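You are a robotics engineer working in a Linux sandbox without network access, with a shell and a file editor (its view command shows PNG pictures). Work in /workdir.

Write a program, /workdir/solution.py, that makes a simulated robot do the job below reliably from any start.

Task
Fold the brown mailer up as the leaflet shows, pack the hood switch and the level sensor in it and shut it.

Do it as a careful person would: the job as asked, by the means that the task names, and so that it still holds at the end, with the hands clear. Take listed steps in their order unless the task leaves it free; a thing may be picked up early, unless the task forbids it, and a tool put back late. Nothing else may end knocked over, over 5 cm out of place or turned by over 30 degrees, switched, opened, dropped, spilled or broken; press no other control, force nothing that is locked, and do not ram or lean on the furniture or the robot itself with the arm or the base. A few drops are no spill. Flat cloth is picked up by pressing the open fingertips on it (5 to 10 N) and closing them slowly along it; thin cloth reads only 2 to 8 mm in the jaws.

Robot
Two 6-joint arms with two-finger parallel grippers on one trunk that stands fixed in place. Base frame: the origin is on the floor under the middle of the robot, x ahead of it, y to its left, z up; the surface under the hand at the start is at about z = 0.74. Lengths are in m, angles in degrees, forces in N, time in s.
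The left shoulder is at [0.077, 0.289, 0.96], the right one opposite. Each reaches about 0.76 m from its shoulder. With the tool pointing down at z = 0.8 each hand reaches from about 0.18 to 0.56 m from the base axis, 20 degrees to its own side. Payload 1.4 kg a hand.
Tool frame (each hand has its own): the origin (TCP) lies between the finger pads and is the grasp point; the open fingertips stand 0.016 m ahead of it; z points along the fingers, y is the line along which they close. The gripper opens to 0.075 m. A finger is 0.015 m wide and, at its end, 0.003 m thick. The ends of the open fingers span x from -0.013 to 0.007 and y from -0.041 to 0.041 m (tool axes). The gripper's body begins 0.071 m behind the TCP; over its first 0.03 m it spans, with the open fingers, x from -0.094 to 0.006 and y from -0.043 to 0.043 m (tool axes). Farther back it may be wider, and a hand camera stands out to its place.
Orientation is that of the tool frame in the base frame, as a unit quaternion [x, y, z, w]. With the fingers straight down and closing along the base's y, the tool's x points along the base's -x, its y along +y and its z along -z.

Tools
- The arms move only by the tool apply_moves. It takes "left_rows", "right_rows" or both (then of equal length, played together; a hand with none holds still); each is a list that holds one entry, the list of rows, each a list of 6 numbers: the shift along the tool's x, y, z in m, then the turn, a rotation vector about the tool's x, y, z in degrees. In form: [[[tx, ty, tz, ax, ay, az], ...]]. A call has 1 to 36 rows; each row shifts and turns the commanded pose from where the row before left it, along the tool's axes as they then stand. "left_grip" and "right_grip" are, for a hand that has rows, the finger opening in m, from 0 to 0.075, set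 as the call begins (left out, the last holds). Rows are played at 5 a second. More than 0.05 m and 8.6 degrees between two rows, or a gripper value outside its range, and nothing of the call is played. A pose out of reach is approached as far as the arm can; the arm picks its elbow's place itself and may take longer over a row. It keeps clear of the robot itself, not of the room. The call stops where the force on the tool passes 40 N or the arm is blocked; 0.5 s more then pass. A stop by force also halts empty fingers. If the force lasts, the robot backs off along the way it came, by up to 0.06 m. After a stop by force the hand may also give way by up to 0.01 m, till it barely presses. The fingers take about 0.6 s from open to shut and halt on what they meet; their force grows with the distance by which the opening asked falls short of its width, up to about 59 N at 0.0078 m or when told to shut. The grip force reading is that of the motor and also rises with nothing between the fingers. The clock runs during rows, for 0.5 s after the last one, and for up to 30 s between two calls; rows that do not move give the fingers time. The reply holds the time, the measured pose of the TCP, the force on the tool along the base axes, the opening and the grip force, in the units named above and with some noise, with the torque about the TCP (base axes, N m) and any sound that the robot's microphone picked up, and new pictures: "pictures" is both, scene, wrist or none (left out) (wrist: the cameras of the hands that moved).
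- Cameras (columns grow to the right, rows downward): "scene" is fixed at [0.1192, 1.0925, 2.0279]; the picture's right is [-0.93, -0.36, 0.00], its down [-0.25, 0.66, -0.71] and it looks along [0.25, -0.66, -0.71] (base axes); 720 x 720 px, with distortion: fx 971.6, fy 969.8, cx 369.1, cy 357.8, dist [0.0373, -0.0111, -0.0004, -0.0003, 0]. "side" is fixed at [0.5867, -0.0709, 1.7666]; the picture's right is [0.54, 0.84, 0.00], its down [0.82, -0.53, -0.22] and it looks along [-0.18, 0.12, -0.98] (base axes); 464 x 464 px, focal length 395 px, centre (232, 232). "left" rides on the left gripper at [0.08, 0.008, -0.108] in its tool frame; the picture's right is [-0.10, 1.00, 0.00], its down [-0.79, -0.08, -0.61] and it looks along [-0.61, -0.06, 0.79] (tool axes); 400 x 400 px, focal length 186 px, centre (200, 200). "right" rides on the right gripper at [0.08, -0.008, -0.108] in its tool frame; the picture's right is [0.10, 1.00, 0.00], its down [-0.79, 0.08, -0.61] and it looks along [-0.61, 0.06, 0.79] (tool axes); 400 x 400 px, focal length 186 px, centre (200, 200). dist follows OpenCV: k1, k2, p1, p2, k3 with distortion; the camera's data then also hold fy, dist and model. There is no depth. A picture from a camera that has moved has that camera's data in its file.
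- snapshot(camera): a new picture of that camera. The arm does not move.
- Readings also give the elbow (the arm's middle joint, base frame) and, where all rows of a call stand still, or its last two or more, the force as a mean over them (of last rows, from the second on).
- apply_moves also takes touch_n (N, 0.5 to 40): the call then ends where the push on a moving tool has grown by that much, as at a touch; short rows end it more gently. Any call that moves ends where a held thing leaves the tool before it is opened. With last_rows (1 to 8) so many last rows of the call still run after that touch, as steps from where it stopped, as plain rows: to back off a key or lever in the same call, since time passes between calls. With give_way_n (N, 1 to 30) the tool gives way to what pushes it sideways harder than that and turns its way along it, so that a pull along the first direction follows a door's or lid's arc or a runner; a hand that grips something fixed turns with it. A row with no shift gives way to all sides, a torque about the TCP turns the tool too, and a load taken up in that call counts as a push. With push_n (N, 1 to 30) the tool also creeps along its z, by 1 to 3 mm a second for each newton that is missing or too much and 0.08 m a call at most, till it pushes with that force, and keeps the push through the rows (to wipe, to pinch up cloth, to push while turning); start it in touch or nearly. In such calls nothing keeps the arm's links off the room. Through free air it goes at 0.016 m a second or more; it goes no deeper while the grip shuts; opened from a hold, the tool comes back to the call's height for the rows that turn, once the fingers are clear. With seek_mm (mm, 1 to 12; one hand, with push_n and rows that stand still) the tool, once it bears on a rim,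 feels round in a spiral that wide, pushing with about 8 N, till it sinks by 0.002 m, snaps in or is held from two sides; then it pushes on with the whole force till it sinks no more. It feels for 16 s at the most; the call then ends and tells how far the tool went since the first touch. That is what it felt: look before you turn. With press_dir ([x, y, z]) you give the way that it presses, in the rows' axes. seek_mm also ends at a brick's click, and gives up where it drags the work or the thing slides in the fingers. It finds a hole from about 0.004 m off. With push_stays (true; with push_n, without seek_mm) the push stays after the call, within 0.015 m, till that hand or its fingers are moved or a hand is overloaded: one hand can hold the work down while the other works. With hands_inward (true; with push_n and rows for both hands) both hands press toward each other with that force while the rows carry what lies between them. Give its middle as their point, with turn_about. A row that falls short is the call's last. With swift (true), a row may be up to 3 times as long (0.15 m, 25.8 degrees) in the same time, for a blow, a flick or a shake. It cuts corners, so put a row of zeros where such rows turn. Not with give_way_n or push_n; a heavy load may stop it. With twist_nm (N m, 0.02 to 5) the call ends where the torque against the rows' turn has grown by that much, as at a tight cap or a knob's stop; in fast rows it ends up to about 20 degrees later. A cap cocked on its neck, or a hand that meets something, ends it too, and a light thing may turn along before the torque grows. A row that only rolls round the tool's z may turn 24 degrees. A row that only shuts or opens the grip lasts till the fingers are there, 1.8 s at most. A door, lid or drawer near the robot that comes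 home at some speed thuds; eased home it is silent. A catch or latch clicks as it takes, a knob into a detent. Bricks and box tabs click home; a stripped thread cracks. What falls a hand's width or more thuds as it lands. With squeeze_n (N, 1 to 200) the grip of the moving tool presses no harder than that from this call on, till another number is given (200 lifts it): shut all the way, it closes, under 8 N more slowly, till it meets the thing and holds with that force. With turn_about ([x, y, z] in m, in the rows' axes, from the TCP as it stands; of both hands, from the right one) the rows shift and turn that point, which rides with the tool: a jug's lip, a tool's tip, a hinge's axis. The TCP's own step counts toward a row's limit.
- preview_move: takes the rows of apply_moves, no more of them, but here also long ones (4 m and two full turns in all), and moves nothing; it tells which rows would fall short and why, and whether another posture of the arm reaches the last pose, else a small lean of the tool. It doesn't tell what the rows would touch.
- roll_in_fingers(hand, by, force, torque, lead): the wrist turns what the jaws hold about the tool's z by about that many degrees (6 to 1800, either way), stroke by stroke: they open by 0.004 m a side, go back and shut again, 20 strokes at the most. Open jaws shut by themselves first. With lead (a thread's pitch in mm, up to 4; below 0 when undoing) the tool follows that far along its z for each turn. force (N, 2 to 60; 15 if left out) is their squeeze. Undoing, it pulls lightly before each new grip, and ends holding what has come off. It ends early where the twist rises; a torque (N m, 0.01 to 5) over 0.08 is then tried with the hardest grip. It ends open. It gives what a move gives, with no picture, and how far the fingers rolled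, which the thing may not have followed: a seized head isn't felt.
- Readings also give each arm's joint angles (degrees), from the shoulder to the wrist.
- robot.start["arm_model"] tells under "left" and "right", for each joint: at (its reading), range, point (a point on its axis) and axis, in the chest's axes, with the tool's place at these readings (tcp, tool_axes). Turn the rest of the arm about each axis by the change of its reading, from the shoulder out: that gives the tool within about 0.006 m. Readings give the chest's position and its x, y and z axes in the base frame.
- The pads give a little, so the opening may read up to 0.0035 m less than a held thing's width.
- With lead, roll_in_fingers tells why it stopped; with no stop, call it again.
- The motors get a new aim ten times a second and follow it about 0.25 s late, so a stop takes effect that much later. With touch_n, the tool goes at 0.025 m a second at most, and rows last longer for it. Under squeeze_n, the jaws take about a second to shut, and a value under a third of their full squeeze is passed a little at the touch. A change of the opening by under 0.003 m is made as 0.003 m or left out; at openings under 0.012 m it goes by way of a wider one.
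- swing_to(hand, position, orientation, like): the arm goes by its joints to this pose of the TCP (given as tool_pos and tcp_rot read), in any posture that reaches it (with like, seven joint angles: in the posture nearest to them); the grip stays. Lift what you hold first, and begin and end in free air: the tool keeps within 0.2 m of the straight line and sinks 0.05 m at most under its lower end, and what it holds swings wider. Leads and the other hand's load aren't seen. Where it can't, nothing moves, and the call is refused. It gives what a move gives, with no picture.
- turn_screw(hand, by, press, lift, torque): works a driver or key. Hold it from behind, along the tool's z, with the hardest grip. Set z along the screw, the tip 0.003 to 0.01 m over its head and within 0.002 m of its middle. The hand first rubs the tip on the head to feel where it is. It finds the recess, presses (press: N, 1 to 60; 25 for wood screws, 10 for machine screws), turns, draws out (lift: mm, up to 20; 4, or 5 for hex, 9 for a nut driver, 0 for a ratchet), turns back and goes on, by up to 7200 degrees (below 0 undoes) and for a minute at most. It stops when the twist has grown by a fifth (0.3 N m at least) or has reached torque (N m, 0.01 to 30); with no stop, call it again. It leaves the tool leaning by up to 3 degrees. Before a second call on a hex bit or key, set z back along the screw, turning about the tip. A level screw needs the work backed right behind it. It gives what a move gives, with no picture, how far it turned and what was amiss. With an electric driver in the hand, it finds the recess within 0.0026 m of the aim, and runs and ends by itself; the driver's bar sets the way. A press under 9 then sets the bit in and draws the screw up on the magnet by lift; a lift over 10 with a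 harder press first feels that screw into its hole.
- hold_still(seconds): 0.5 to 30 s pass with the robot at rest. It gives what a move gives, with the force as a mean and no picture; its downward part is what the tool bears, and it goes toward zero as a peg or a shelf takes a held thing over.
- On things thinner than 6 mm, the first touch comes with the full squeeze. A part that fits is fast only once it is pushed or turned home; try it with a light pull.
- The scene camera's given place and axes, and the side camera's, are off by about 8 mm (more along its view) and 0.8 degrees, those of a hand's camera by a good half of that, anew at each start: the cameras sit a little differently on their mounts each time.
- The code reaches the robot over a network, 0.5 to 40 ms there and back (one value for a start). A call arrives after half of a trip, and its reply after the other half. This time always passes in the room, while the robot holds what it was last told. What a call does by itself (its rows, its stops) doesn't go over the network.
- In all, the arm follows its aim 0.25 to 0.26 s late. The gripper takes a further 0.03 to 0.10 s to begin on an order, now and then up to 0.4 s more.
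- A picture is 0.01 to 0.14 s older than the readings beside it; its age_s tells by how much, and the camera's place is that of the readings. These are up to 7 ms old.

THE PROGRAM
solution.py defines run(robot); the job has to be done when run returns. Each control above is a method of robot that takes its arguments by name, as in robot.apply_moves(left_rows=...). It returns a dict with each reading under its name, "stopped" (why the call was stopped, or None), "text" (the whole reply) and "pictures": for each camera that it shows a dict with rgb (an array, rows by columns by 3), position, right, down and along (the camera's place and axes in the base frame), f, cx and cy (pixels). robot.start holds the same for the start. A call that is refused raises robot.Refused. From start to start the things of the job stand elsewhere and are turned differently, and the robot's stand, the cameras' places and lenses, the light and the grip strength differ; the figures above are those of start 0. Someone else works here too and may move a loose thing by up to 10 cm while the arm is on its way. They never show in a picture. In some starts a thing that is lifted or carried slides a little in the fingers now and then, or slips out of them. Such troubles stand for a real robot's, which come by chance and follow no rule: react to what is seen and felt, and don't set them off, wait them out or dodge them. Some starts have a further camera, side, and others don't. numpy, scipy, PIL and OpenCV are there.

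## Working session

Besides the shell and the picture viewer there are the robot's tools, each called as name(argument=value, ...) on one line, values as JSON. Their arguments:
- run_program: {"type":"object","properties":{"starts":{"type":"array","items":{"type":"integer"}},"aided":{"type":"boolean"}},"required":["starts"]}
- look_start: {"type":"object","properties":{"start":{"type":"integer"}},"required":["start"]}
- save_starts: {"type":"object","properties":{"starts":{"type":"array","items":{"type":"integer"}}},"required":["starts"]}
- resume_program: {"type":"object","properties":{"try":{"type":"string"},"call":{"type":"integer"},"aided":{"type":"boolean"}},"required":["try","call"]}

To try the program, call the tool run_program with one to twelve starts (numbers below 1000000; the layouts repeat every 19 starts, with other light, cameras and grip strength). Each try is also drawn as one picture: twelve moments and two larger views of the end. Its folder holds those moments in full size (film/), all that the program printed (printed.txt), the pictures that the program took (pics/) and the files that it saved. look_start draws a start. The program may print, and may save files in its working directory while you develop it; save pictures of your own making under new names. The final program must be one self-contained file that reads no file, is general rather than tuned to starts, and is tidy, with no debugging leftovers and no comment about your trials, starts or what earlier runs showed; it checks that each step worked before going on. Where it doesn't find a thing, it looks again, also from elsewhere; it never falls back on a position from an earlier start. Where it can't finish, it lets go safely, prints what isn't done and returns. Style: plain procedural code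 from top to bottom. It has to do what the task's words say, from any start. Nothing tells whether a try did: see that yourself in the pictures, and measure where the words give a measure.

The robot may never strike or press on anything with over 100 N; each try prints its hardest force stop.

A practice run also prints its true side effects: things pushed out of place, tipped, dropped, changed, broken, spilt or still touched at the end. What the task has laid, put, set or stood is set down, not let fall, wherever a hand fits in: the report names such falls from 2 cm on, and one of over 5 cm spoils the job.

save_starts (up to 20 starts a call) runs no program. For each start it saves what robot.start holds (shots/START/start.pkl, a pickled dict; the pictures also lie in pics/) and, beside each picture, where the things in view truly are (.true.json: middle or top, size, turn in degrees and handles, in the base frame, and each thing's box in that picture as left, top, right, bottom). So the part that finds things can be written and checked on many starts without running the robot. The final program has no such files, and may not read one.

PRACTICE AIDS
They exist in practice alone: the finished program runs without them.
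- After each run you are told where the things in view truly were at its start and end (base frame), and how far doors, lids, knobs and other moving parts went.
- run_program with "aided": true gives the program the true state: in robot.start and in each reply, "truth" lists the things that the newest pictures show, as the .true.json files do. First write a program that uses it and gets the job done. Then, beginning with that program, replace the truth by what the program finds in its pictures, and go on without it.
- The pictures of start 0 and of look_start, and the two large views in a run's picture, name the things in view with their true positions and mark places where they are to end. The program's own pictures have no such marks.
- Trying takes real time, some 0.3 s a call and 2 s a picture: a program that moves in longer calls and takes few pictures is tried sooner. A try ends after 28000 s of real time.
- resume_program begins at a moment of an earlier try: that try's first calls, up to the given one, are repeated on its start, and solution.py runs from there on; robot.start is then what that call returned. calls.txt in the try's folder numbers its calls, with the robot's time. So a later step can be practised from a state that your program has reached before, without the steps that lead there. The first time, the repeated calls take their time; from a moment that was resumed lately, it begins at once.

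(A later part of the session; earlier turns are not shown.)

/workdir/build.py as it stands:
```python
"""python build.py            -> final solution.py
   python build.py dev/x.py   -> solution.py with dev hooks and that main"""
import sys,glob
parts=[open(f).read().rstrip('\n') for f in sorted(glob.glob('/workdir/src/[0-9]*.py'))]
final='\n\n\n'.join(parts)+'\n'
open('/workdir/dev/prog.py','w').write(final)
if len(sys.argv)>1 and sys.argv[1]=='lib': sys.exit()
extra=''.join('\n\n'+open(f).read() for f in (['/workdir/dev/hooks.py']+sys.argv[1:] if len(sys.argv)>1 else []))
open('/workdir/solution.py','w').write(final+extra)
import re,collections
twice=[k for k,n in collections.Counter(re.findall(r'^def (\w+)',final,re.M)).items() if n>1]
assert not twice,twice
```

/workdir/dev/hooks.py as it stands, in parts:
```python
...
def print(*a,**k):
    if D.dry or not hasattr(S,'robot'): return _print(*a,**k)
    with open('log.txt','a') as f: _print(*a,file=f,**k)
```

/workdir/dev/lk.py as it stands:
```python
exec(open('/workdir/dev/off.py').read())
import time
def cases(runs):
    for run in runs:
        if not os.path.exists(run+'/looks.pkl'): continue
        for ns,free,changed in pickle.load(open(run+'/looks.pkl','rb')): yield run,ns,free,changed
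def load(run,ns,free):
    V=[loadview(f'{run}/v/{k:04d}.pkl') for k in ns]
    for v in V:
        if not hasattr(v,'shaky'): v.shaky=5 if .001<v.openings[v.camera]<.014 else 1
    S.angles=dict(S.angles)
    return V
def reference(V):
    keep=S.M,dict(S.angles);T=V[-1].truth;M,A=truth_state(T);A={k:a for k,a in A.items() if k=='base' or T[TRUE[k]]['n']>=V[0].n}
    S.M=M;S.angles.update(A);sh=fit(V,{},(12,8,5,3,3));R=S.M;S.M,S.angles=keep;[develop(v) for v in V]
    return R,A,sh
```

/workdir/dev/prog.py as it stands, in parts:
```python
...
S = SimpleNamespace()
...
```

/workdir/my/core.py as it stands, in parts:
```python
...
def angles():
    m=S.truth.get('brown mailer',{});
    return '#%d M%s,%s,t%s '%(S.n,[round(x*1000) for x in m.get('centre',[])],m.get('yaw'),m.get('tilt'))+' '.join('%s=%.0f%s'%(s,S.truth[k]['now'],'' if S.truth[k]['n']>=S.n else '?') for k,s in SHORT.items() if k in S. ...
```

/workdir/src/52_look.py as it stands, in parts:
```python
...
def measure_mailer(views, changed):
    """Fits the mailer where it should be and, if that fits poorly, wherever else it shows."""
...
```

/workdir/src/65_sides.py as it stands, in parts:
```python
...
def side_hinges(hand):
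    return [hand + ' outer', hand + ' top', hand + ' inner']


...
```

```bash
cd /workdir && cat src/52_look.py src/53_hold.py src/90_run.py
```

```text
# ---------------------------------------------------------------- looking

def watch_pose(hand, from_front=False):
    """Beside the mailer or at its front; where that is hard to reach, squarer to the robot and nearer to it."""
    G = (poke(hand, [-0.04, SIDE[hand] * 0.115, 0.21], 150, 20, 14) if from_front
         else poke(hand, [-0.02, SIDE[hand] * 0.17, 0.16], 100, 5, 35))
    to_middle = gap(on_table(0.38, 0.0, 0), S.M)
    options = [moved(S.M, to_middle * share) @ G for share in (0, 0.25, 0.5, 0.75, 1)]
    return inv(S.M) @ max(options, key=lambda T: min(ease(hand, T), 6))


def views_of(free, twice):
    """Pictures of both hands, the free ones from beside the mailer and, if asked, from its front too."""
    views = []
    for from_front in (True, False)[not twice:]:
        if free:
            move({hand: [S.M @ watch_pose(hand, from_front)] for hand in free}, rest=2, width=0.075, squeeze=200)
        views += [snap(hand) for hand in (free if from_front else HANDS)]
    return views


def look(*free, changed=(), twice=False):
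    """Measures the mailer's place and its hinges, above all those that were just changed."""
    expected = S.M, S.angles
    if measure_mailer(views_of(free, twice), changed) < 0.55:
        S.M, S.angles = expected
        if measure_mailer(views_of(free, True), changed) < 0.45:
            S.M, S.angles = expected
            raise Trouble('the mailer does not look as it should')


def expect(name, least):
    if S.angles[name] < least:
        raise Trouble('the hinge "%s" stands at only %.0f degrees' % (name, S.angles[name]))


def measure_mailer(views, changed):
    """Fits the mailer where it should be and, if that fits poorly, wherever else it shows."""
    expected, fits = (S.M, S.angles), []
    for spread in (None, (0.03, 0.03, 12), (0.15, 0.15, 40)):
        S.M, S.angles = expected
        views = [develop(view) for view in views]
        if spread:
            S.M = find_mailer(views, spread)
        fit(views, dict.fromkeys(changed, 10), (16, 11, 8, 5))
        for name in changed:
            S.angles = scan(views, name)
        share = fit(views, {}, (8, 5, 3, 3))
        fits.append((agreement(views, S.angles), share, S.M, S.angles))
        if share > 0.72:
            break
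    _, share, S.M, S.angles = max(fits, key=lambda found: found[0])
    return share


def aimed(hand, x, y, z, inward, forward):
    return pose([x, SIDE[hand] * y, z], turn(Z, -SIDE[hand] * inward) @ turn(Y, -forward) @ DOWN)


def tour(stations):
    """Pictures of both hands from each pair of poses."""
    views = []
    for poses in stations:
        move({hand: [T] for hand, T in zip(HANDS, poses)}, rest=2, width=0.075, squeeze=200)
        views += [snap(hand) for hand in HANDS]
    return views


def survey():
    """Finds the blank, the table, the leaflet and the parts, and learns how the arms and their cameras are off."""
    S.brown, S.angles, S.fixed, views = {}, dict.fromkeys(NAMES, 0.0), {'base'}, []
    for stations in (((0.26, 0.2, 0.98, 0, 0), (0.32, 0.16, 1.04, 0, 25), (0.31, 0.36, 1.0, -20, 18)),
                     ((0.33, 0.3, 1.0, 40, 10), (0.4, 0.2, 1.02, 20, 25))):
        views = learn_brown(views + tour([[aimed(hand, *station) for hand in HANDS] for station in stations]))
        for hand in HANDS:
            adjust(hand, 0 * USUAL_ERRORS)
            seat_camera(hand, views)
        S.M = on_table(0.36, 0.0, 0)
        S.M = find_mailer([develop(view) for view in views[:4] + views[6:]], (0.2, 0.3, 70))
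        share = calibrate(views, (45, 35, 25, 18, 12, 8, 5, 3))
        S.table = find_table([develop(view) for view in views])
        S.leaflet, plain = find_leaflet(views)
        if share > 0.7 and plain > 1.5:
            S.part = {name: max([spot_part(name, view) for view in views], key=lambda find: find[0])[1] for name in PARTS}
            return
    raise Trouble('the mailer and its leaflet were not found')


def calibrate_close():
    """Calibrates again in postures like those of the work."""
    stations = []
    for u, v, z, *angles in ((0.02, 0.16, 0.11, 110, 0, 10), (0, 0.17, 0.14, 90, 0, 38), (-0.04, 0.14, 0.1, 135, 28, 38),
                             (-0.06, 0.13, 0.13, 180, 28, 5), (-0.02, 0.12, 0.11, 210, 10, 35)):
        options = [[S.M @ poke(hand, [u + ahead, SIDE[hand] * v, z], *angles) for hand in HANDS]
                   for ahead in (0, 0.04, 0.08)]
        stations += [poses for poses in options if min(map(ease, HANDS, poses)) > 15][:1]
    views = tour(stations)
    for hand in HANDS:
        seat_camera(hand, views)
    if calibrate(views, (20, 12, 8, 5, 3, 3)) < 0.7:
        raise Trouble('the flat mailer does not show clearly')
# ---------------------------------------------------------------- holding the mailer

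def over_lid(hand, outward):
    """Tool axes on the flat blank that point from the tuck flap to the base and close across the card."""
    return facing(-X - Y * SIDE[hand] * np.tan(np.radians(outward)), Z, Y * SIDE[hand])


def lid_grasp(hand, a, outward=64):
    G = tool_at(np.array([0.124, SIDE[hand] * 0.066, MID]), over_lid(hand, outward), TIP * Z)
    return panel('back', {'back': a}) @ G


def beside_lid(hand, a):
    return pose([0, SIDE[hand] * 0.07, 0.015]) @ lid_grasp(hand, a, 54)


def side_grasp(hand):
    return grasp([-0.025, SIDE[hand] * 0.0847, 0.043], lean((-X, 48)), Y, -X, TIP[0])


def edge_grasp(hand):
    """Nearly shut jaws astride the side wall's outer edge, the inner fingertip on its top and clear of the wing."""
    z = lean((Y * SIDE[hand], 40))
    return grasp([0, SIDE[hand] * 0.0855, 0.055], z, np.cross(z, X), -X, TIP[0])


def holding(hand):
    return [(hand, lid_grasp(hand, 88)), (hand, beside_lid(hand, 88))]


def holding_side(hand):
    return [(hand, side_grasp(hand)), (hand, pose([-0.02, 0, 0.04]) @ side_grasp(hand))]


def holding_edge(hand):
    return [(hand, drawn_back(edge_grasp(hand), distance)) for distance in (0, 0.06)]


def lid_borne(hand, force, a):
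    """The hand on the lid sets the back wall to that angle and bears the mailer down."""
    return push(lid_grasp(hand, a), -force * (Z + X / 9), np.array([0.049, SIDE[hand] * 0.035, 0.067]))


def side_borne(hand, force):
    return push(side_grasp(hand), -force * Z, np.array([-0.015, SIDE[hand] * 0.055, 0]))


def hold_lid(hand):
    travel(hand, beside_lid(hand, S.angles['back']), width=0.06)
    S.holds[hand] = 'lid'
    go(hand, lid_grasp(hand, S.angles['back']), step=0.015)
    pinch(hand, 'lid', 3)
    S.angles[hand + ' wing'] = -3


def hold_side(hand):
    G = side_grasp(hand)
    travel(hand, pose([0, SIDE[hand] * 0.05, 0.06]) @ G, pose(Z * 0.04) @ G, width=0.034)
    S.holds[hand] = 'side'
    go(hand, G)
    grip(hand, 0, 3, 30)
    if not 0.006 < opening(hand) < 0.014:
        raise Trouble('the %s hand did not get hold of the side wall' % hand)


def hold_edge(hand):
    G = edge_grasp(hand)
    travel(hand, drawn_back(G, 0.07), drawn_back(G, 0.04), width=0.009)
    S.holds[hand] = 'edge'
    go(hand, drawn_back(G, 0.008))
    go(hand, G, *[push(G, -force * (Z + Y * SIDE[hand] / 10)) for force in (3, 18)], step=0.004)
    if abs(tf(local(hand), TIP) - tf(G, TIP))[2] > 0.006:
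        raise Trouble('the %s hand has missed the top of the side wall' % hand)


def release(hand):
    """Lets go of the mailer and draws the hand clear of it."""
    held, S.holds[hand] = S.holds[hand], None
    if held is None:
        return
    go(hand, local(hand), rest=0)
    if held == 'edge':
        go(hand, drawn_back(local(hand), 0.06), step=0.02, rest=0)
    elif held == 'lid':
        let_go(hand, 0.05)
        go(hand, beside_lid(hand, S.angles['back']), step=0.025, rest=0)
    else:
        let_go(hand, 0.026)
        go(hand, *[pose([-0.008, SIDE[hand] * v, z]) @ local(hand) for v, z in ((0, 0.038), (0.12, 0.06))],
           step=0.025, rest=0)
# ---------------------------------------------------------------- the job

def back_off(hand):
    """Sets down or lets go of whatever the hand has, and draws the hand clear."""
    T = tool(hand)
    if S.holds[hand] == 'part':
        S.holds[hand] = None
        move({hand: [pose(Z * (TABLE + 0.006 - tf(T, TIP)[2])) @ T]}, 0.012, rest=1)
    if S.holds[hand]:
        release(hand)
    else:
        T = tool(hand)
        move({hand: [T]})
        let_go(hand, opening(hand) + 0.02)
        if T[2, 3] < TABLE + 0.2:
            move({hand: [pose(Z * 0.01) @ drawn_back(T, 0.035), pose(Z * 0.06) @ drawn_back(T, 0.05)]}, 0.02)
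    restate(hand)


def clear_hands():
    for hand in sorted(HANDS, key=lambda hand: S.holds[hand] in ('lid', 'side', 'edge')):
        for way_out in (back_off, back_off, park):
            try:
                way_out(hand)
                break
            except Trouble as trouble:
                print('the %s hand is hindered: %s' % (hand, trouble))


def insist(step, *what, hinges=()):
    """Does a step; if that fails, the hands back off, look how the mailer and these hinges stand, and try again."""
    for tries_left in (4, 3, 2, 1, 0):
        try:
            if tries_left < 4 and step is not survey:
                S.angles['base'] = 0
                look(*HANDS, changed=2 * list(hinges), twice=True)
            return step(*what)
        except Trouble as trouble:
            if not tries_left:
                raise
            print('trying again, since', trouble)
            clear_hands()


def fold_mailer():
    for name in PARTS:
        insist(set_aside, name)
    first = insist(lay_out)
    insist(raise_back, first, hinges=['back', first + ' back ear'])
    insist(raise_front, first, hinges=['back', 'front', first + ' front ear'])
    for hand in (first, OTHER[first]):
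        insist(fold_ears, hand, hinges=[hand + ' front ear', hand + ' back ear'])
    for hand in (OTHER[first], first):
        insist(fold_side, hand, hinges=[hand + ' top'])


def shut_mailer():
    first = OTHER[nearer_hand(S.M[:3, 3])]
    insist(fold_tuck, first, hinges=['lid', 'tuck'])
    for hand in (first, OTHER[first]):
        insist(fold_wing, hand, hinges=['lid', hand + ' wing'])
    insist(shut_lid, OTHER[first], hinges=['lid', 'tuck'])


def run(robot):
    begin(robot)
    undone = ['folding the mailer'] + ['packing the ' + name for name in PARTS] + ['shutting the mailer']
    try:
        insist(survey)
        fold_mailer()
        undone.pop(0)
        S.packed = np.zeros(0)
        for name in PARTS:
            insist(pack, name)
            undone.pop(0)
        shut_mailer()
        print('The mailer is folded, packed and shut.')
    except Trouble as trouble:
        clear_hands()
        print('Not done: %s, since %s.' % (', '.join(undone), trouble))
```

```bash
cd /workdir && cat src/30_sight.py && cat dev/off.py
```

```text
# ---------------------------------------------------------------- pictures

def as_view(camera, picture):
    """A picture with its lens and the hands as they stand."""
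    return SimpleNamespace(
        camera=camera, rgb=picture['rgb'], pose=camera_pose(picture),
        focal=np.array([picture['f'], picture.get('fy') or picture['f']]),
        centre=np.array([picture['cx'], picture['cy']]) - 0.5,
        joints={hand: joints(hand) for hand in HANDS},
        openings={hand: opening(hand) for hand in HANDS}, shaky=5 if S.holds.get(camera) else 1)


def snap(camera):
    return as_view(camera, S.robot.snapshot(camera=camera)['pictures'][camera])


def hand_in(view, hand):
    return true_pose(hand, view.joints[hand])


def pixels(view, points):
    """Where points of the room show in the picture."""
    points = tf(inv(view.pose), points)
    return points[..., :2] / np.maximum(points[..., 2:], 0.004) * view.focal + view.centre


def rays(view, places):
    flat = (places - view.centre) / view.focal
    return np.concatenate([flat, np.ones_like(flat[..., :1])], -1) @ view.pose[:3, :3].T


def sample(image, places, outside=0.0):
    """The image's values at a table of pixel places."""
    return cv2.remap(image, np.float32(np.clip(places, -9, 2000)), None, cv2.INTER_LINEAR, borderValue=(outside,) * 3)


def develop(view):
    """Works out the camera's pose and the layers that the searches read."""
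    view.pose, view.gone = hand_in(view, view.camera) @ S.mount[view.camera], np.zeros(6)
    free = np.full(view.rgb.shape[:2], 9, np.float32)
    for hand, count in ((OTHER[view.camera], 8), (view.camera, 6)):
        blocks = [tf(hand_in(view, hand), corners) for corners in hand_blocks(view.openings[hand])[:count]]
        depths = [tf(inv(view.pose), corners)[:, 2].min() for corners in blocks]
        for k in np.argsort(depths)[::-1]:
            if hand == view.camera or depths[k] > 0.02:
                cv2.fillConvexPoly(free, cv2.convexHull(np.int32(pixels(view, blocks[k]))), depths[k])
    view.free = cv2.erode(free, np.ones((7, 7)))
    view.clear = np.float32(view.free > 8)
    red, green, blue = cv2.split(cv2.GaussianBlur(np.float32(view.rgb), (0, 0), 0.7) + 5)
    brown = S.brown.get(view.camera, 0.5)
    view.hue, view.light = np.log(red / blue), np.log((red + green + blue) / 3)
    view.card = np.clip((0.16 - abs(np.minimum(view.hue - brown, (view.hue - brown) / 3))) / 0.08, -view.clear, 1)
    view.pale = np.float32(blue * np.exp(brown) - red)
    return view


def table_grid(xs, ys, z=0.0):
    return np.stack(np.meshgrid(xs, ys, [TABLE + z], indexing='ij'), -1)[:, :, 0]


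def learn_brown(views):
    """The card is the reddest large thing in the middle of the table, whatever a camera's cast."""
    middle = table_grid(np.arange(0.2, 0.6, 0.005), np.arange(-0.3, 0.3, 0.005))
    for camera in {view.camera for view in views}:
        hues = np.ravel([sample(develop(view).hue, pixels(view, middle), np.nan)
                         for view in views if view.camera == camera])
        brown = np.nanpercentile(np.r_[hues, 0.5], 94)
        S.brown[camera] = float(np.median(np.r_[hues[abs(hues - brown) < 0.1], brown]))
    return [develop(view) for view in views]


def search(score, middle, spread, count=3000):
    """The best of ever closer random tries, and its score."""
    dice = np.random.default_rng(0)
    middle, spread = np.array(middle), np.array(spread)
    tries = dice.uniform(-1, 1, (count, len(middle)))
    for width in (0.12, 0.07, 0.04, 0.02, 0.01):
        best = tries[np.argsort(-score(middle + spread * tries))[:10]]
        tries = np.vstack([best, *np.clip(best + width * dice.normal(size=(count // 100,) + best.shape), -1, 1)])
    scores = score(middle + spread * tries)
    return middle + spread * tries[scores.argmax()], scores.max()


def placed(tries, points):
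    """The points of a thing that stands on the table at each x, y, yaw."""
    T = on_table(*tries.T)
    return points @ T[:, :3, :3].transpose(0, 2, 1) + T[:, None, :3, 3]


# ---------------------------------------------------------------- seeing the mailer

def blank_map():
    """Which panel lies at each mm of the flat blank."""
    ids = np.full((512, 512), 255, np.uint8)
    for i, name in enumerate(NAMES):
        cv2.fillPoly(ids, [np.int32(np.round(OUTLINES[name][:, 1::-1] * 1000)) + 256], i)
    return ids


def rim_samples():
    """Points along all outlines: the panel, the point and the outward direction."""
    rows = []
    for i, corners in enumerate(OUTLINES.values()):
        following = np.roll(corners, -1, 0)
        up = Z * np.sign(np.cross(corners, following)[:, 2].sum())
        for a, b in zip(corners, following):
            n = int(np.linalg.norm(b - a) / 0.005)
            rows += [(i, a + (b - a) * (k + 0.5) / n, np.cross(unit(b - a), up)) for k in range(n)]
    return [np.array(column) for column in zip(*rows)]


def hangs_on(name, other):
    return name is not None and (name == other or hangs_on(PANELS[name][0], other))


CURLS = ((0, 0), (22, 3), (45, 15), (48, 42), (48, 70), (88, 91))
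BLANK = blank_map()
GRID = np.int32(block(range(2, 400, 5), range(2, 300, 5), (0,))[:, :2])
RIM_PANEL, RIM_POINT, RIM_OUT = rim_samples()
HANGS = np.array([[hangs_on(name, other) for other in NAMES] for name in NAMES])


def frames_of(M, angles):
    frames = {None: M}
    for name in NAMES:
        frames[name] = frames[PANELS[name][0]] @ about(*HINGES[name], angles[name])
    return np.array([frames[name] for name in NAMES])


def hits(view, frames, places):
    """The depth at which the ray of each pixel first meets card, and the panel that it meets."""
    start = np.einsum('pji,pj->pi', frames[:, :3, :3], view.pose[:3, 3] - frames[:, :3, 3])[:, None]
    way = rays(view, places) @ frames[:, :3, :3]
    depth = (MID - start[..., 2]) / (way[..., 2] + 1e-9)
    spot = np.int32(np.clip((start + depth[..., None] * way)[..., :2] * 1000 + 256.5, 0, 511))
    depth[(BLANK[spot[..., 0], spot[..., 1]] != np.arange(len(NAMES))[:, None]) | (depth < 0)] = np.inf
    return depth.min(0), depth.argmin(0)


def outline(view, frames):
    """The edges that should show: panel, point, pixel, direction across, and whether other card lies behind."""
    T = frames[RIM_PANEL]
    point = np.einsum('nij,nj->ni', T[:, :3, :3], RIM_POINT) + T[:, :3, 3]
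    out, face = np.einsum('nij,nj->ni', T[:, :3, :3], RIM_OUT), T[:, :3, 2]
    sight = point - view.pose[:3, 3]
    inside = point - 0.0015 * out
    seen = hits(view, frames, pixels(view, inside))[0] > tf(inv(view.pose), inside)[:, 2] - 0.002
    point = point - MID * face * np.sign((sight * face).sum(1) * (sight * out).sum(1))[:, None]
    place = pixels(view, point)
    across = unit(pixels(view, point + 0.001 * np.cross(out, face)) - place)[:, ::-1] * [1, -1]
    across *= np.sign((across * (pixels(view, point + 0.001 * out) - place)).sum(1))[:, None]
    depth, behind = hits(view, frames, place + 3 * across)
    backed = np.isfinite(depth)
    rise = (rays(view, place + 3 * across) * np.minimum(depth, 9)[:, None] - sight) * face
    seen &= ~backed | (abs(rise.sum(1)) > 0.004) | (abs((frames[behind, :3, 2] * face).sum(1)) < 0.9)
    seen &= sample(view.free, place + np.array([-2, 3])[:, None, None] * across).min(0) > abs(sight @ view.pose[:3, 2])
    return SimpleNamespace(panel=RIM_PANEL[seen], point=point[seen], place=place[seen], across=across[seen],
                           backed=backed[seen])


def edge_profiles(view, edges, reach):
    """How much the picture looks like each edge, from 0 to 1, at every half pixel across it."""
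    steps = np.arange(-reach - 2.5, reach + 2.6, 0.5)
    places = edges.place[:, None] + steps[:, None] * edges.across[:, None]
    along = (edges.across[:, ::-1] * [1, -1])[:, None]
    layers = cv2.merge([view.card, view.pale, view.light])
    card, pale, light = sum(sample(layers, places + k * along, np.nan) for k in (-1.5, 0, 1.5)).transpose(2, 0, 1) / 3
    border = (pale[:, 7:-3] - pale[:, 3:-7]) / np.exp(light[:, 10:]) * 9 * np.clip(card[:, :-10] - card[:, 10:], 0, 1)
    shade = abs(light[:, 7:-3] - light[:, 3:-7]) * 9 * np.clip(np.minimum(card[:, :-10], card[:, 10:]) + 0.5, 0, 1)
    strength = np.maximum(border, shade * edges.backed[:, None])
    return steps[5:-5], np.nan_to_num(strength)


def measure(view, edges, reach):
    """Offsets in pixels from the edges to where they show, their weights, and their leverage on a twist."""
    steps, strength = edge_profiles(view, edges, np.ceil(np.max(reach)) + 1)
    before, at, after = strength[:, :-2], strength[:, 1:-1], strength[:, 2:]
    merit = np.tanh(at) * (at >= before) * (at > after) * np.clip(1 - (steps[1:-1] / (np.c_[reach] + 1)) ** 2, 0, 1)
    best = np.arange(len(merit)), merit.argmax(1)
    before, at, after = before[best], at[best], after[best]
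    offset = steps[1:-1][best[1]] + np.clip(0.25 * (after - before) / np.maximum(2 * at - before - after, 1e-6), -1, 1)
    weight = np.tanh(at) ** 2 * (merit[best] > 0.1) * np.where(edges.backed, 0.3, 1)
    slope = np.stack([((pixels(view, edges.point + 1e-5 * e) - edges.place) * edges.across).sum(1) * 1e5
                      for e in np.eye(3)], 1)
    return offset, weight, np.c_[slope, np.cross(edges.point, slope)]


def twists(point, axes):
    """One column for a degree about each axis."""
    axes = np.atleast_2d(axes)
    return np.radians(np.c_[np.cross(point, axes), axes]).T


def loose(point, shift, angle):
    return np.c_[np.eye(6, 3) * shift, twists(point, np.eye(3)) * angle]


def solve(views, parts, gone, scale):
    """Robust step of unknowns, counted in their own doubts, that have gone so far already.

    Each view gives (slopes, offsets, weights, leverage). Its camera may be slightly off, and is set right.
    """
    plays = [loose(view.pose[:3, 3], 0.0005, 0.09) * view.shaky for view in views]
    slopes, offset, weight = [np.concatenate([part[k] for part in parts]) for k in range(3)]
    slopes = np.c_[slopes, block_diag(*[-part[3] @ own for part, own in zip(parts, plays)])]
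    so_far, step = np.concatenate([gone] + [view.gone for view in views]), np.zeros(slopes.shape[1])
    for width in scale * np.array([4, 3, 2, 1.5, 1, 1]):
        pull = slopes.T * weight / (width ** 2 + (offset - slopes @ step) ** 2) / 4
        step = np.linalg.solve(pull @ slopes + np.eye(len(step)), pull @ offset - so_far)
    for view, own, change in zip(views, plays, step[len(gone):].reshape(-1, 6)):
        view.pose, view.gone = moved(np.eye(4), own @ change) @ view.pose, view.gone + change
    return step[:len(gone)], (abs(offset - slopes @ step) < 1.5) & (weight > 0.05)


def find_mailer(views, spread):
    """Where the mailer, in the shape that it should have, covers the most card and the least of other things."""
    frames, parts = frames_of(S.M, S.angles), []
    for view in views:
        places = np.stack(np.meshgrid(*[np.arange(-200, 900, 9.0)] * 2), -1).reshape(-1, 2)
        depth = hits(view, frames, places)[0]
        some = np.flatnonzero(np.isfinite(depth))
        some = some[::len(some) // 200 + 1]
        if len(some):
            points = view.pose[:3, 3] + rays(view, places[some]) * depth[some, None]
            parts.append((view, tf(inv(S.M), points), depth[some] ** 2 / (depth[some] ** 2).sum()))

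    def score(tries):
        covered = [sample(view.card, pixels(view, placed(tries, points))) @ share for view, points, share in parts]
        return sum(covered, np.zeros(len(tries))) / len(views)

    return on_table(*search(score, spot_of(S.M), spread)[0])


def fit(views, doubts, reaches):
    """Fits the mailer's place and hinges to its edges, within these doubts; tells what share of them fits."""
    sizes = np.r_[0.01, 0.01, 3, [doubts.get(name, 0.4 if name in S.fixed else 3) for name in NAMES]]
    gone = np.zeros(len(sizes))
    for reach in reaches:
        frames, parts, used = frames_of(S.M, S.angles), [], []
        swings = [twists(tf(T, point), T[:3, :3] @ axis) for (point, axis), T in zip(HINGES.values(), frames)]
        moves = np.hstack([loose(S.M[:3, 3], 1, 1)[:, [0, 1, 5]]] + swings) * sizes
        for view in views:
            edges = outline(view, frames)
            if len(edges.panel):
                offset, weight, leverage = measure(view, edges, reach)
                follows = np.c_[np.ones((len(offset), 3)), HANGS[edges.panel]]
                parts.append((leverage @ moves * follows, offset, weight, leverage))
                used.append(view)
        if not used:
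            return 0
        step, fits = solve(used, parts, gone, reach / 6)
        gone += step
        S.M = on_table(*(spot_of(S.M) + (step * sizes)[:3]))
        S.angles = {name: S.angles[name] + change for name, change in zip(NAMES, (step * sizes)[3:])}
    return fits.mean()


def agreement(views, angles):
    """How well the mailer with these angles explains the pictures, by its edges and by the card that it covers."""
    frames, total = frames_of(S.M, angles), 0
    for view in views:
        edges = outline(view, frames)
        if len(edges.panel):
            steps, strength = edge_profiles(view, edges, 2)
            shown = (np.tanh(strength) * (1 - (steps / 3) ** 2)).max(1)
            total += (shown - np.where(edges.backed, 0.3, 0.45)).sum()
        total += np.isfinite(hits(view, frames, GRID)[0]) @ view.card[GRID[:, 1], GRID[:, 0]] * 0.3
    return total


def scan(views, name):
    """The angles that explain the pictures best if this hinge has moved; a side wall's top moves with its neighbours."""
    if name.endswith('top'):
        tries = [dict(zip(side_hinges(name.split()[0]), (outer, *curl))) for outer in range(0, 91, 5) for curl in CURLS]
    else:
        tries = [{name: a} for a in S.angles[name] + np.arange(-150, 150, 3) if -25 < a < (50 if name == 'base' else 135)]
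    return max([{**S.angles, **angles} for angles in tries],
               key=lambda angles: agreement(views, angles) - min(abs(angles[name] - S.angles[name]), 30) / 10)
"""Offline helpers."""
import sys,glob,pickle,os,subprocess;sys.path[:0]=['/workdir/dev','/workdir/my']
subprocess.run([sys.executable,'/workdir/build.py','lib'])
exec(compile(open('/workdir/dev/prog.py').read(),'/workdir/dev/prog.py','exec'));exec(compile(open('/workdir/dev/hooks.py').read(),'/workdir/dev/hooks.py','exec'))
np.set_printoptions(precision=3,suppress=True,linewidth=170)
def loadview(f,state=True):
    d=pickle.load(open(f,'rb'));d['rgb']=cv2.imdecode(d['rgb'],1);v=SimpleNamespace(**d);v.file=f
    if state: vars(S).update({k:x for k,x in v.S.items() if x is not None})
    if v.S.get('brown'): develop(v)
    return v
def views(run): return [loadview(f) for f in sorted(glob.glob(f'/workdir/runs/{run}/v/*.pkl'))]
def mont(ims,cols,out='/workdir/my/a.png',size=None,labels=None):
    ims=[np.ascontiguousarray(np.dstack([i]*3) if i.ndim==2 else i).astype(np.uint8) for i in ims]
    if size: ims=[cv2.resize(i,(size,size*i.shape[0]//i.shape[1]),interpolation=cv2.INTER_AREA if size<i.shape[1] else cv2.INTER_CUBIC) for i in ims]
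    for i,l in zip(ims,labels or []): cv2.putText(i,str(l),(3,14),0,.45,(255,255,0),1)
    ims+=[0*ims[0]]*(-len(ims)%cols)
    cv2.imwrite(out,np.vstack([np.hstack(ims[k:k+cols]) for k in range(0,len(ims),cols)])[...,::-1])
def true_eye(v,M,A,reaches=(20,14,9,6,4,3,3)):
    """Camera pose from the picture alone."""
    develop(v);v.pose=M@inv(S.M)@v.pose;F=frames_of(M,A)
    for r in reaches:
        e=outline(v,F);d,w,W=measure(v,e,r);J=np.c_[-W@loose(v.pose[:3,3],.02,5),np.ones(len(d))*.003];x=np.zeros(7)
        for k in range(6): p=J.T*w/((r/6)**2+(d-J@x)**2);x=np.linalg.solve(p@J+np.eye(7),p@d)
        v.pose=moved(v.pose,np.r_[x[:3]*.02,np.radians(x[3:6]*5)])
    v.H=(W.T*w)@W
    return v.pose,np.median(abs(d)),len(d),x[6]*.3
def overlay(v,M,A,k=2,col=((0,0,255),(255,0,0))):
    im=cv2.resize(v.rgb,None,fx=k,fy=k,interpolation=cv2.INTER_CUBIC);e=outline(v,frames_of(M,A))
    for p,b in zip(e.place,e.backed): cv2.circle(im,tuple(int(x) for x in np.round((p+.5)*k-.5)),1,col[int(b)],-1)
    return im
```

```bash
cd /workdir && ls runs | tail -16 && cat > /tmp/t1.py <<'E'
exec(open('/workdir/dev/lk.py').read())
runs=['runs/119_start%d'%k for k in (68,70,71,72,75,82,66,67,69,73,83,84)]+['runs/104_start63']
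for run,ns,free,changed in cases(runs):
    hands={c.split()[0] for c in changed if c.endswith(('top','outer'))}
    if not hands: continue
    hand=hands.pop()
    V=load(run,ns,free)
    try: R,A,sh=reference(V)
    except Exception as e: print(run,e);continue
    t=time.time();s=measure_mailer(V,[hand+' top'])
    print(run[5:],ns[0],len(V),hand,'share %.2f'%s,' '.join('%s %s/%.0f'%(k.split()[-1],'%.0f'%A[k] if k in A else '?',S.angles[k]) for k in side_hinges(hand)+['back','base']),'dM',(S.M[:2,3]-R[:2,3])*1000,'%.1fs'%(time.time()-t))
E
python /tmp/t1.py
```

```text
116_start36
117_start36
118_start36
119_start66
119_start67
119_start68
119_start69
119_start70
119_start71
119_start72
119_start73
119_start75
119_start82
119_start83
119_start84
120_start36
runs/119_start68 'types.SimpleNamespace' object has no attribute 'fixed'
runs/119_start68 'types.SimpleNamespace' object has no attribute 'fixed'
runs/119_start70 'types.SimpleNamespace' object has no attribute 'fixed'
runs/119_start70 'types.SimpleNamespace' object has no attribute 'fixed'
runs/119_start70 'types.SimpleNamespace' object has no attribute 'fixed'
runs/119_start70 'types.SimpleNamespace' object has no attribute 'fixed'
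runs/119_start71 'types.SimpleNamespace' object has no attribute 'fixed'
runs/119_start71 'types.SimpleNamespace' object has no attribute 'fixed'
runs/119_start72 'types.SimpleNamespace' object has no attribute 'fixed'
runs/119_start72 'types.SimpleNamespace' object has no attribute 'fixed'
runs/119_start72 'types.SimpleNamespace' object has no attribute 'fixed'
runs/119_start72 'types.SimpleNamespace' object has no attribute 'fixed'
runs/119_start75 'types.SimpleNamespace' object has no attribute 'fixed'
runs/119_start75 'types.SimpleNamespace' object has no attribute 'fixed'
runs/119_start75 'types.SimpleNamespace' object has no attribute 'fixed'
runs/119_start75 'types.SimpleNamespace' object has no attribute 'fixed'
runs/119_start82 'types.SimpleNamespace' object has no attribute 'fixed'
runs/119_start82 'types.SimpleNamespace' object has no attribute 'fixed'
runs/119_start82 'types.SimpleNamespace' object has no attribute 'fixed'
runs/119_start82 'types.SimpleNamespace' object has no attribute 'fixed'
runs/119_start82 'types.SimpleNamespace' object has no attribute 'fixed'
runs/119_start82 'types.SimpleNamespace' object has no attribute 'fixed'
runs/119_start82 'types.SimpleNamespace' object has no attribute 'fixed'
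runs/119_start82 'types.SimpleNamespace' object has no attribute 'fixed'
runs/119_start82 'types.SimpleNamespace' object has no attribute 'fixed'
runs/119_start82 'types.SimpleNamespace' object has no attribute 'fixed'
runs/119_start66 'types.SimpleNamespace' object has no attribute 'fixed'
runs/119_start66 'types.SimpleNamespace' object has no attribute 'fixed'
runs/119_start66 'types.SimpleNamespace' object has no attribute 'fixed'
runs/119_start66 'types.SimpleNamespace' object has no attribute 'fixed'
runs/119_start66 'types.SimpleNamespace' object has no attribute 'fixed'
runs/119_start66 'types.SimpleNamespace' object has no attribute 'fixed'
runs/119_start66 'types.SimpleNamespace' object has no attribute 'fixed'
runs/119_start66 'types.SimpleNamespace' object has no attribute 'fixed'
runs/119_start66 'types.SimpleNamespace' object has no attribute 'fixed'
runs/119_start66 'types.SimpleNamespace' object has no attribute 'fixed'
runs/119_start67 'types.SimpleNamespace' object has no attribute 'fixed'
runs/119_start67 'types.SimpleNamespace' object has no attribute 'fixed'
runs/119_start67 'types.SimpleNamespace' object has no attribute 'fixed'
runs/119_start67 'types.SimpleNamespace' object has no attribute 'fixed'
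runs/119_start67 'types.SimpleNamespace' object has no attribute 'fixed'
runs/119_start67 'types.SimpleNamespace' object has no attribute 'fixed'
runs/119_start67 'types.SimpleNamespace' object has no attribute 'fixed'
runs/119_start67 'types.SimpleNamespace' object has no attribute 'fixed'
runs/119_start67 'types.SimpleNamespace' object has no attribute 'fixed'
runs/119_start67 'types.SimpleNamespace' object has no attribute 'fixed'
runs/119_start69 'types.SimpleNamespace' object has no attribute 'fixed'
runs/119_start69 'types.SimpleNamespace' object has no attribute 'fixed'
runs/119_start69 'types.SimpleNamespace' object has no attribute 'fixed'
runs/119_start69 'types.SimpleNamespace' object has no attribute 'fixed'
runs/119_start69 'types.SimpleNamespace' object has no attribute 'fixed'
runs/119_start73 'types.SimpleNamespace' object has no attribute 'fixed'
runs/119_start73 'types.SimpleNamespace' object has no attribute 'fixed'
runs/119_start73 'types.SimpleNamespace' object has no attribute 'fixed'
runs/119_start73 'types.SimpleNamespace' object has no attribute 'fixed'
runs/119_start73 'types.SimpleNamespace' object has no attribute 'fixed'
runs/119_start73 'types.SimpleNamespace' object has no attribute 'fixed'
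runs/119_start73 'types.SimpleNamespace' object has no attribute 'fixed'
runs/119_start73 'types.SimpleNamespace' object has no attribute 'fixed'
runs/119_start73 'types.SimpleNamespace' object has no attribute 'fixed'
runs/119_start73 'types.SimpleNamespace' object has no attribute 'fixed'
runs/119_start83 'types.SimpleNamespace' object has no attribute 'fixed'
runs/119_start83 'types.SimpleNamespace' object has no attribute 'fixed'
runs/119_start83 'types.SimpleNamespace' object has no attribute 'fixed'
runs/119_start83 'types.SimpleNamespace' object has no attribute 'fixed'
runs/119_start83 'types.SimpleNamespace' object has no attribute 'fixed'
runs/119_start83 'types.SimpleNamespace' object has no attribute 'fixed'
runs/119_start83 'types.SimpleNamespace' object has no attribute 'fixed'
runs/119_start83 'types.SimpleNamespace' object has no attribute 'fixed'
runs/119_start83 'types.SimpleNamespace' object has no attribute 'fixed'
runs/119_start83 'types.SimpleNamespace' object has no attribute 'fixed'
runs/119_start84 'types.SimpleNamespace' object has no attribute 'fixed'
runs/119_start84 'types.SimpleNamespace' object has no attribute 'fixed'
runs/119_start84 'types.SimpleNamespace' object has no attribute 'fixed'
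runs/119_start84 'types.SimpleNamespace' object has no attribute 'fixed'
runs/119_start84 'types.SimpleNamespace' object has no attribute 'fixed'
runs/119_start84 'types.SimpleNamespace' object has no attribute 'fixed'
runs/119_start84 'types.SimpleNamespace' object has no attribute 'fixed'
runs/119_start84 'types.SimpleNamespace' object has no attribute 'fixed'
runs/119_start84 'types.SimpleNamespace' object has no attribute 'fixed'
runs/119_start84 'types.SimpleNamespace' object has no attribute 'fixed'
runs/104_start63 'types.SimpleNamespace' object has no attribute 'fixed'
runs/104_start63 'types.SimpleNamespace' object has no attribute 'fixed'
runs/104_start63 'types.SimpleNamespace' object has no attribute 'fixed'
runs/104_start63 'types.SimpleNamespace' object has no attribute 'fixed'
runs/104_start63 'types.SimpleNamespace' object has no attribute 'fixed'
runs/104_start63 'types.SimpleNamespace' object has no attribute 'fixed'
runs/104_start63 'types.SimpleNamespace' object has no attribute 'fixed'
runs/104_start63 'types.SimpleNamespace' object has no attribute 'fixed'
```

```bash
cd /workdir && cat dev/hooks.py dev/m1.py
```

```text
# ================================================================ development hooks
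import pickle,os,time
D=SimpleNamespace(n=0,truth={},views=0,log=[],dry=False)
TRUE={'front':'front wall','back':'back wall','lid':'lid','tuck':'tuck flap'}
CENTRE={'base':(0,0),'front':(-76.3,0),'back':(76.7,0),'lid':(151.4,0),'tuck':(222.8,0)}
for _h,_s in SIDE.items():
    TRUE.update({_h+' front ear':_h+' front ear',_h+' back ear':_h+' back ear',_h+' wing':_h+' lid wing',_h+' outer':_h+' outer wall',_h+' top':_h+' wall top',_h+' inner':_h+' inner wall'})
    CENTRE.update({_h+' front ear':(-75,106.1*_s),_h+' back ear':(75,106.1*_s),_h+' outer':(0,116*_s),_h+' top':(0,146.8*_s),_h+' inner':(0,176.8*_s),_h+' wing':(151.8,96.6*_s)})
def learn(r):
    if 'truth' in r and r['truth']: D.truth.update({t['name'].replace('brown mailer ',''):dict(t,n=D.n) for t in r['truth']})
class Proxy:
    def __init__(s,robot): s._r=robot;s.start=robot.start;s.Refused=robot.Refused;learn(robot.start)
    def __getattr__(s,k):
        f=getattr(s._r,k)
        def call(**kw):
            try: r=f(**kw)
            finally: D.n+=1
            learn(r)
            if r.get('stopped') and 'left the tool' not in r['stopped']: print('#%d STOP'%D.n,r['stopped'][:110])
            if 'out of reach' in r['text']: print('#%d SHORT'%D.n,[l[:260] for l in r['text'].split('\n') if 'out of reach' in l],r['left_joint angles'],r['right_joint angles'])
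            return r
        return call
def short(k): return ''.join(w[0] for w in k.split()) if ' ' in k else {'front':'F','back':'B'}.get(k,k)
def truth_state(truth=None):
    truth=truth or D.truth;n=max(t['n'] for k,t in truth.items() if k in TRUE.values());A={k:truth[v]['now'] for k,v in TRUE.items() if v in truth};P=[];Q=[]
    A['base']=truth['brown mailer'].get('tilt',0) if truth.get('brown mailer',{}).get('n')==n else 0
    for k,v in dict(TRUE,base='brown mailer').items():
        if v in truth and truth[v]['n']==n: P.append(tf(panel(k,A),np.r_[CENTRE[k],1.4]/1000)[:2]);Q.append(truth[v]['centre'][:2])
    P=np.array(P);Q=np.array(Q);p=P-P.mean(0);q=Q-Q.mean(0)
    a=np.degrees(np.arctan2((p[:,0]*q[:,1]-p[:,1]*q[:,0]).sum(),(p*q).sum()))
    return on_table(*(Q.mean(0)-turn(Z,a)[:2,:2]@P.mean(0)),a),A
_snap=snap
def snap(camera):
    v=_snap(camera)
    if not D.dry:
        os.makedirs('v',exist_ok=True);v.n=D.n
        d=dict(vars(v),truth=dict(D.truth),S={k:getattr(S,k,None) for k in('offset','mount','stand','seat','errors','M','angles','brown')});d['rgb']=cv2.imencode('.png',v.rgb)[1]
        pickle.dump(d,open('v/%04d.pkl'%D.n,'wb'))
    return v
def checkpoint(name):
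    if D.dry: return
    os.makedirs('st',exist_ok=True);d={k:v for k,v in vars(S).items() if k!='robot'};d['reply']={k:v for k,v in S.reply.items() if k not in('pictures','truth')}
    pickle.dump((d,D.n,D.truth),open('st/%s.pkl'%name,'wb'))
def restore(robot,f):
    d,D.n,D.truth=pickle.load(open('/workdir/runs/'+f,'rb'));vars(S).update(d);S.robot=Proxy(robot)
_print=print
def print(*a,**k):
    if D.dry or not hasattr(S,'robot'): return _print(*a,**k)
    with open('log.txt','a') as f: _print(*a,file=f,**k)
import sys
def show(tag,share=0):
    if D.dry: return
    if not D.truth:
        A=S.angles;print('#%d %.0fs %s'%(D.n,S.reply['time_s'],tag),'%.2f'%share,'[%.0f %.0f %.0f]'%tuple(spot_of(S.M)*[1000,1000,1]),*['%s=%.0f'%(short(k),A[k]) for k in NAMES if abs(A[k]-D.last.get(k,0))>3]);D.last.update(A);return
    M,A=truth_state();e=spot_of(inv(M)@S.M);A={k:a for k,a in A.items() if k=='base' or D.truth[TRUE[k]]['n']>=D.n-3}
    print('#%d %.0fs %s'%(D.n,S.reply['time_s'],tag),'%.2f'%share,'[%.0f %.0f %.0f]'%tuple(spot_of(M)*[1000,1000,1]),'e[%.0f %.0f %.1f]'%(e[0]*1000,e[1]*1000,e[2]),
      *['%s=%.0f/%.0f'%(short(k),A[k],S.angles[k]) for k in NAMES if k in A and (abs(A[k]-D.last.get(k,0))>2.5 or abs(A[k]-S.angles[k])>4)]);D.last.update(A)
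D.last={};FROM=None;LAST=None;TRACE=();D.moves=[];D.kept={};BEFORE={}
def stack():
    f=sys._getframe(2);names=[]
    while f: names.append(f.f_code.co_name);f=f.f_back
    return names
_measure=measure_mailer
def measure_mailer(views,changed):
    if D.dry: return 1
    D.log.append(([v.n for v in views],[v.camera for v in views if v.shaky==1],changed));pickle.dump(D.log,open('looks.pkl','wb'))
    share=_measure(views,changed);show(','.join(map(short,changed)),share);return share
_play=play
def play(plan,**options):
    names=stack()
    try: _play(plan,**options)
    finally:
        if set(names)&set(TRACE) and not D.dry:
            h=list(plan)[0];snap(h);M,A=truth_state();G=inv(M)@tool(h);w=opening(h)
            print('  #%d'%D.n,h[0],*[str((tf(G,[.004,s*w/2,.016])*1000).round().astype(int).tolist()).replace(',','') for s in(-1,1)][:2 if w>.015 else 1],'L%.0f'%np.degrees(np.arccos(-G[2,2])),'w%.1f/%.0f'%(w*1000,S.reply[h+'_gripper_force']),'F',*np.round(S.reply[h+'_contact_force']@M[:3,:3]).astype(int),S.reply.get('heard') or '',
              *['%s=%.0f'%(short(k),A[k]) for k in NAMES if k in A and abs(A[k]-D.last.get(k,0))>1.5]);D.last.update({k:A[k] for k in A if abs(A[k]-D.last.get(k,0))>1.5})
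_move=move
def move(ways,*a,**k):
    ways={h:list(w) for h,w in ways.items()};before=dict(S.read);_move(ways,*a,**k)
    if D.dry: return
    for h,w in ways.items():
        T=w[-1][0] if isinstance(w[-1],tuple) else w[-1];q=reading_for(h,T)
        D.moves.append(dict(n=D.n,h=h,who=stack()[:3],want=q-sag(q),q=joints(h),before=before[h],lag=S.lag[h],load=S.load[h],e=tf(tool(h),TIP)-tf(T,TIP),w=opening(h),gf=S.reply[h+'_gripper_force'],F=S.reply[h+'_contact_force'],clicks=S.clicks))
    pickle.dump(D.moves,open('moves.pkl','wb'))
_insist=insist;_begin=begin;_run=run
class Enough(Exception): pass
def insist(step,*what,hinges=()):
    global FROM
    name=step.__name__.split('_')[-1]+''.join(w[0] for w in what)
    if FROM:
        if step is shut_lid and FROM[-4:-1]=='lid': name=FROM[-4:];what=[h for h in HANDS if h[0]==name[-1]]
        if name!=FROM.split('/')[-1]: return S.kept.get(name)
        restore(D.robot,FROM+'.pkl');FROM=None;D.last=dict(S.angles)
    checkpoint(name);D.stage=name
    if not D.dry: print('--',name,D.n)
    if name in BEFORE: BEFORE[name]()
    if D.dry and name=='survey':
        vars(S).update({k:v for k,v in pickle.load(open('/tmp/S%d.pkl'%(D.start%19+19),'rb')).items() if k in('table','leaflet','M','angles','brown')});S.brown=dict(left=.5,right=.5);S.fixed={'base'}
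        S.part={k:on_table(*np.array(D.truth[k]['centre'][:2]),D.truth[k]['yaw']) for k in PARTS};return
    S.kept[name]=_insist(step,*what,hinges=hinges)
    if step is pack and not D.dry: print('labels',len(S.packed),round(S.packed.mean(),3))
    if name==LAST: raise Enough
    return S.kept[name]
def begin(robot):
    D.robot=robot
    if FROM: restore(robot,FROM+'.pkl')
    else: _begin(Proxy(robot));S.kept={}
def run(robot):
    try: _run(robot)
    except Enough: pass
    finally:
        if not D.dry:
            L=open('log.txt').read().split('\n');_print(*[l[:130] for l in L[:-2] if l.startswith('trying') or 'STOP' in l],L[-2][:160],sep='\n')
def insist_once(step,*what,hinges=()):
    try: return step(*what)
    except Trouble as t: print('FAIL',t);raise Enough
```

```bash
cd /workdir && sed -i "s/'M','angles','brown')});d\['rgb'\]/'M','angles','brown','fixed')});d['rgb']/" dev/hooks.py && grep -c "'brown','fixed')" dev/hooks.py && cat > /tmp/t1.py <<'E'
exec(open('/workdir/dev/lk.py').read())
runs=['runs/119_start%d'%k for k in (68,70,71,72,75,82,69,73,84)]+['runs/104_start63']
for run,ns,free,changed in cases(runs):
    hands={c.split()[0] for c in changed if c.endswith(('top','outer'))}
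    if not hands: continue
    hand=hands.pop();S.fixed={'base'}
    V=load(run,ns,free)
    R,A,sh=reference(V)
    t=time.time();s=measure_mailer(V,[hand+' top'])
    print(run[-2:],ns[0],len(V),hand[0],'%.2f'%s,' '.join('%s %s/%.0f'%(k.split()[-1][0],'%.0f'%A[k] if k in A else '?',S.angles[k]) for k in side_hinges(hand)+['back','base']),np.round((S.M[:2,3]-R[:2,3])*1000).astype(int))
E
python /tmp/t1.py 2>&1 | tail -70
```

```text
1
68 220 2 r 0.78 o ?/89 t 89/52 i ?/45 b 91/90 b 0/-0 [0 0]
68 264 2 l 0.74 o ?/88 t 92/49 i ?/70 b 89/89 b 3/4 [0 0]
70 243 2 r 0.82 o ?/80 t 57/85 i ?/91 b 92/89 b 0/0 [-1  0]
70 254 4 r 0.83 o 52/51 t 53/48 i 64/70 b ?/86 b 0/-0 [0 0]
70 289 2 r 0.80 o ?/80 t 81/88 i ?/91 b 88/87 b 0/-0 [0 0]
70 332 2 l 0.76 o ?/89 t 88/48 i ?/70 b 89/89 b 1/1 [0 0]
71 236 2 l 0.85 o ?/90 t 83/89 i ?/91 b 91/89 b 0/-1 [0 0]
71 281 2 r 0.80 o ?/89 t 88/89 i ?/91 b 89/89 b 1/2 [-1  0]
72 265 2 r 0.84 o ?/64 t 48/47 i ?/69 b 93/90 b 0/-0 [0 1]
72 276 4 r 0.86 o 52/51 t 46/45 i 65/68 b ?/87 b 0/-0 [0 0]
72 311 2 r 0.80 o ?/89 t 88/50 i ?/43 b 91/89 b 0/0 [0 0]
72 356 2 l 0.75 o ?/90 t 87/90 i ?/91 b 89/89 b 1/2 [-1  1]
75 265 2 r 0.81 o ?/51 t 52/48 i ?/69 b 93/90 b 0/-0 [1 0]
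75 276 4 r 0.85 o 52/51 t 52/48 i 65/70 b ?/86 b 0/-0 [0 0]
75 311 2 r 0.83 o ?/89 t 82/87 i ?/91 b 89/88 b 0/-0 [0 0]
75 354 2 l 0.73 o ?/89 t 86/52 i ?/45 b 91/89 b 0/2 [-2  1]
82 250 2 l 0.84 o ?/0 t ?/-0 i ?/-0 b 93/90 b 0/-0 [0 0]
82 261 4 l 0.90 o 1/-1 t -0/1 i -0/1 b ?/83 b 0/-0 [0 0]
82 325 2 l 0.80 o ?/0 t ?/-0 i ?/-0 b 93/89 b 0/-1 [0 0]
82 336 4 l 0.88 o 1/-1 t -0/1 i -0/1 b ?/83 b 0/-0 [0 0]
82 399 2 l 0.80 o ?/0 t ?/-0 i ?/-0 b 93/90 b 0/-0 [0 0]
82 410 4 l 0.89 o 1/-1 t -0/1 i -0/1 b ?/83 b 0/-0 [0 0]
82 474 2 l 0.82 o ?/71 t 56/48 i ?/70 b 92/90 b 0/-0 [ 0 -1]
82 485 4 l 0.90 o 52/51 t 55/50 i 63/70 b ?/83 b 0/-0 [0 0]
82 541 2 l 0.86 o ?/90 t 80/88 i ?/92 b 90/89 b 0/0 [0 0]
82 585 2 r 0.77 o ?/87 t 90/47 i ?/70 b 89/89 b 2/3 [0 0]
69 245 2 l 0.77 o ?/90 t 81/51 i ?/45 b 91/88 b 0/-0 [0 0]
69 278 4 r 0.84 o 1/0 t 1/1 i 1/0 b ?/91 b 0/-0 [0 0]
69 311 4 r 0.85 o 1/0 t 0/0 i 0/0 b ?/90 b 0/-0 [0 0]
69 344 4 r 0.85 o 1/0 t 0/0 i 0/0 b ?/91 b 0/-0 [0 0]
69 377 4 r 0.84 o 1/1 t 0/0 i 0/-0 b ?/90 b 0/-0 [0 0]
73 269 2 l 0.25 o ?/73 t 1/88 i 1/91 b 78/84 b 79/1 [ 65 -13]
73 272 3 l 0.38 o ?/-2 t 1/87 i 1/90 b 78/95 b 79/0 [ 90 -75]
73 285 4 l 0.25 o 1/91 t 1/22 i 1/3 b ?/78 b 78/0 [100   6]
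73 291 4 l 0.26 o 1/82 t 1/48 i 1/42 b ?/83 b 78/0 [ 96 -18]
73 305 4 l 0.26 o 1/83 t 1/48 i 1/42 b ?/84 b 78/0 [ 96 -18]
73 311 4 l 0.25 o 1/49 t 1/46 i 1/16 b ?/84 b 78/0 [ 96 -17]
73 325 4 l 0.26 o 1/49 t 1/45 i 1/15 b ?/83 b 78/0 [ 96 -17]
73 331 4 l 0.28 o 1/82 t 1/48 i 1/42 b ?/83 b 78/0 [ 96 -18]
73 345 4 l 0.26 o 1/83 t 1/48 i 1/42 b ?/84 b 78/0 [ 95 -19]
73 351 4 l 0.26 o 1/84 t 1/48 i 1/42 b ?/84 b 78/0 [ 96 -19]
84 252 2 r 0.23 o ?/91 t 43/45 i 71/15 b 68/87 b 50/0 [48  4]
84 255 3 r 0.27 o ?/80 t 43/88 i 71/91 b 68/89 b 58/0 [64  2]
84 268 4 r 0.19 o 52/88 t 43/48 i 71/43 b ?/85 b 72/0 [104  -4]
84 274 4 r 0.18 o 52/86 t 43/49 i 71/43 b ?/87 b 72/-0 [109   0]
84 288 4 r 0.20 o 52/53 t 43/44 i 71/15 b ?/77 b 72/0 [97 10]
84 294 4 r 0.18 o 52/55 t 43/88 i 71/92 b ?/82 b 72/-0 [102   6]
84 308 4 r 0.19 o 52/86 t 43/48 i 71/43 b ?/87 b 72/0 [108  -1]
84 314 4 r 0.16 o 52/64 t 43/88 i 71/91 b ?/82 b 72/-0 [102   4]
84 328 4 r 0.16 o 52/54 t 43/89 i 71/91 b ?/87 b 72/-0 [101   5]
84 334 4 r 0.18 o 52/88 t 43/48 i 71/43 b ?/86 b 72/0 [106  -1]
63 219 4 l 0.82 o 35/33 t 45/48 i 15/15 b ?/86 b 0/-1 [0 0]
63 285 2 l 0.85 o ?/9 t ?/44 i 22/66 b 93/90 b 0/-2 [0 1]
63 296 4 l 0.82 o 10/8 t 83/45 i 22/66 b ?/86 b 0/-0 [0 0]
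63 353 2 l 0.81 o ?/6 t ?/48 i 21/46 b 88/86 b 0/-1 [ 0 -2]
63 364 4 l 0.79 o 10/7 t 82/44 i 21/66 b ?/85 b 0/-1 [0 0]
63 427 2 l 0.80 o ?/3 t ?/44 i 22/65 b 90/85 b 0/-1 [ 0 -1]
63 438 4 l 0.79 o 10/8 t 82/45 i 22/66 b ?/85 b 0/-0 [0 0]
63 495 2 l 0.79 o ?/1 t ?/50 i 22/44 b 91/88 b 0/-1 [ 0 -2]
```

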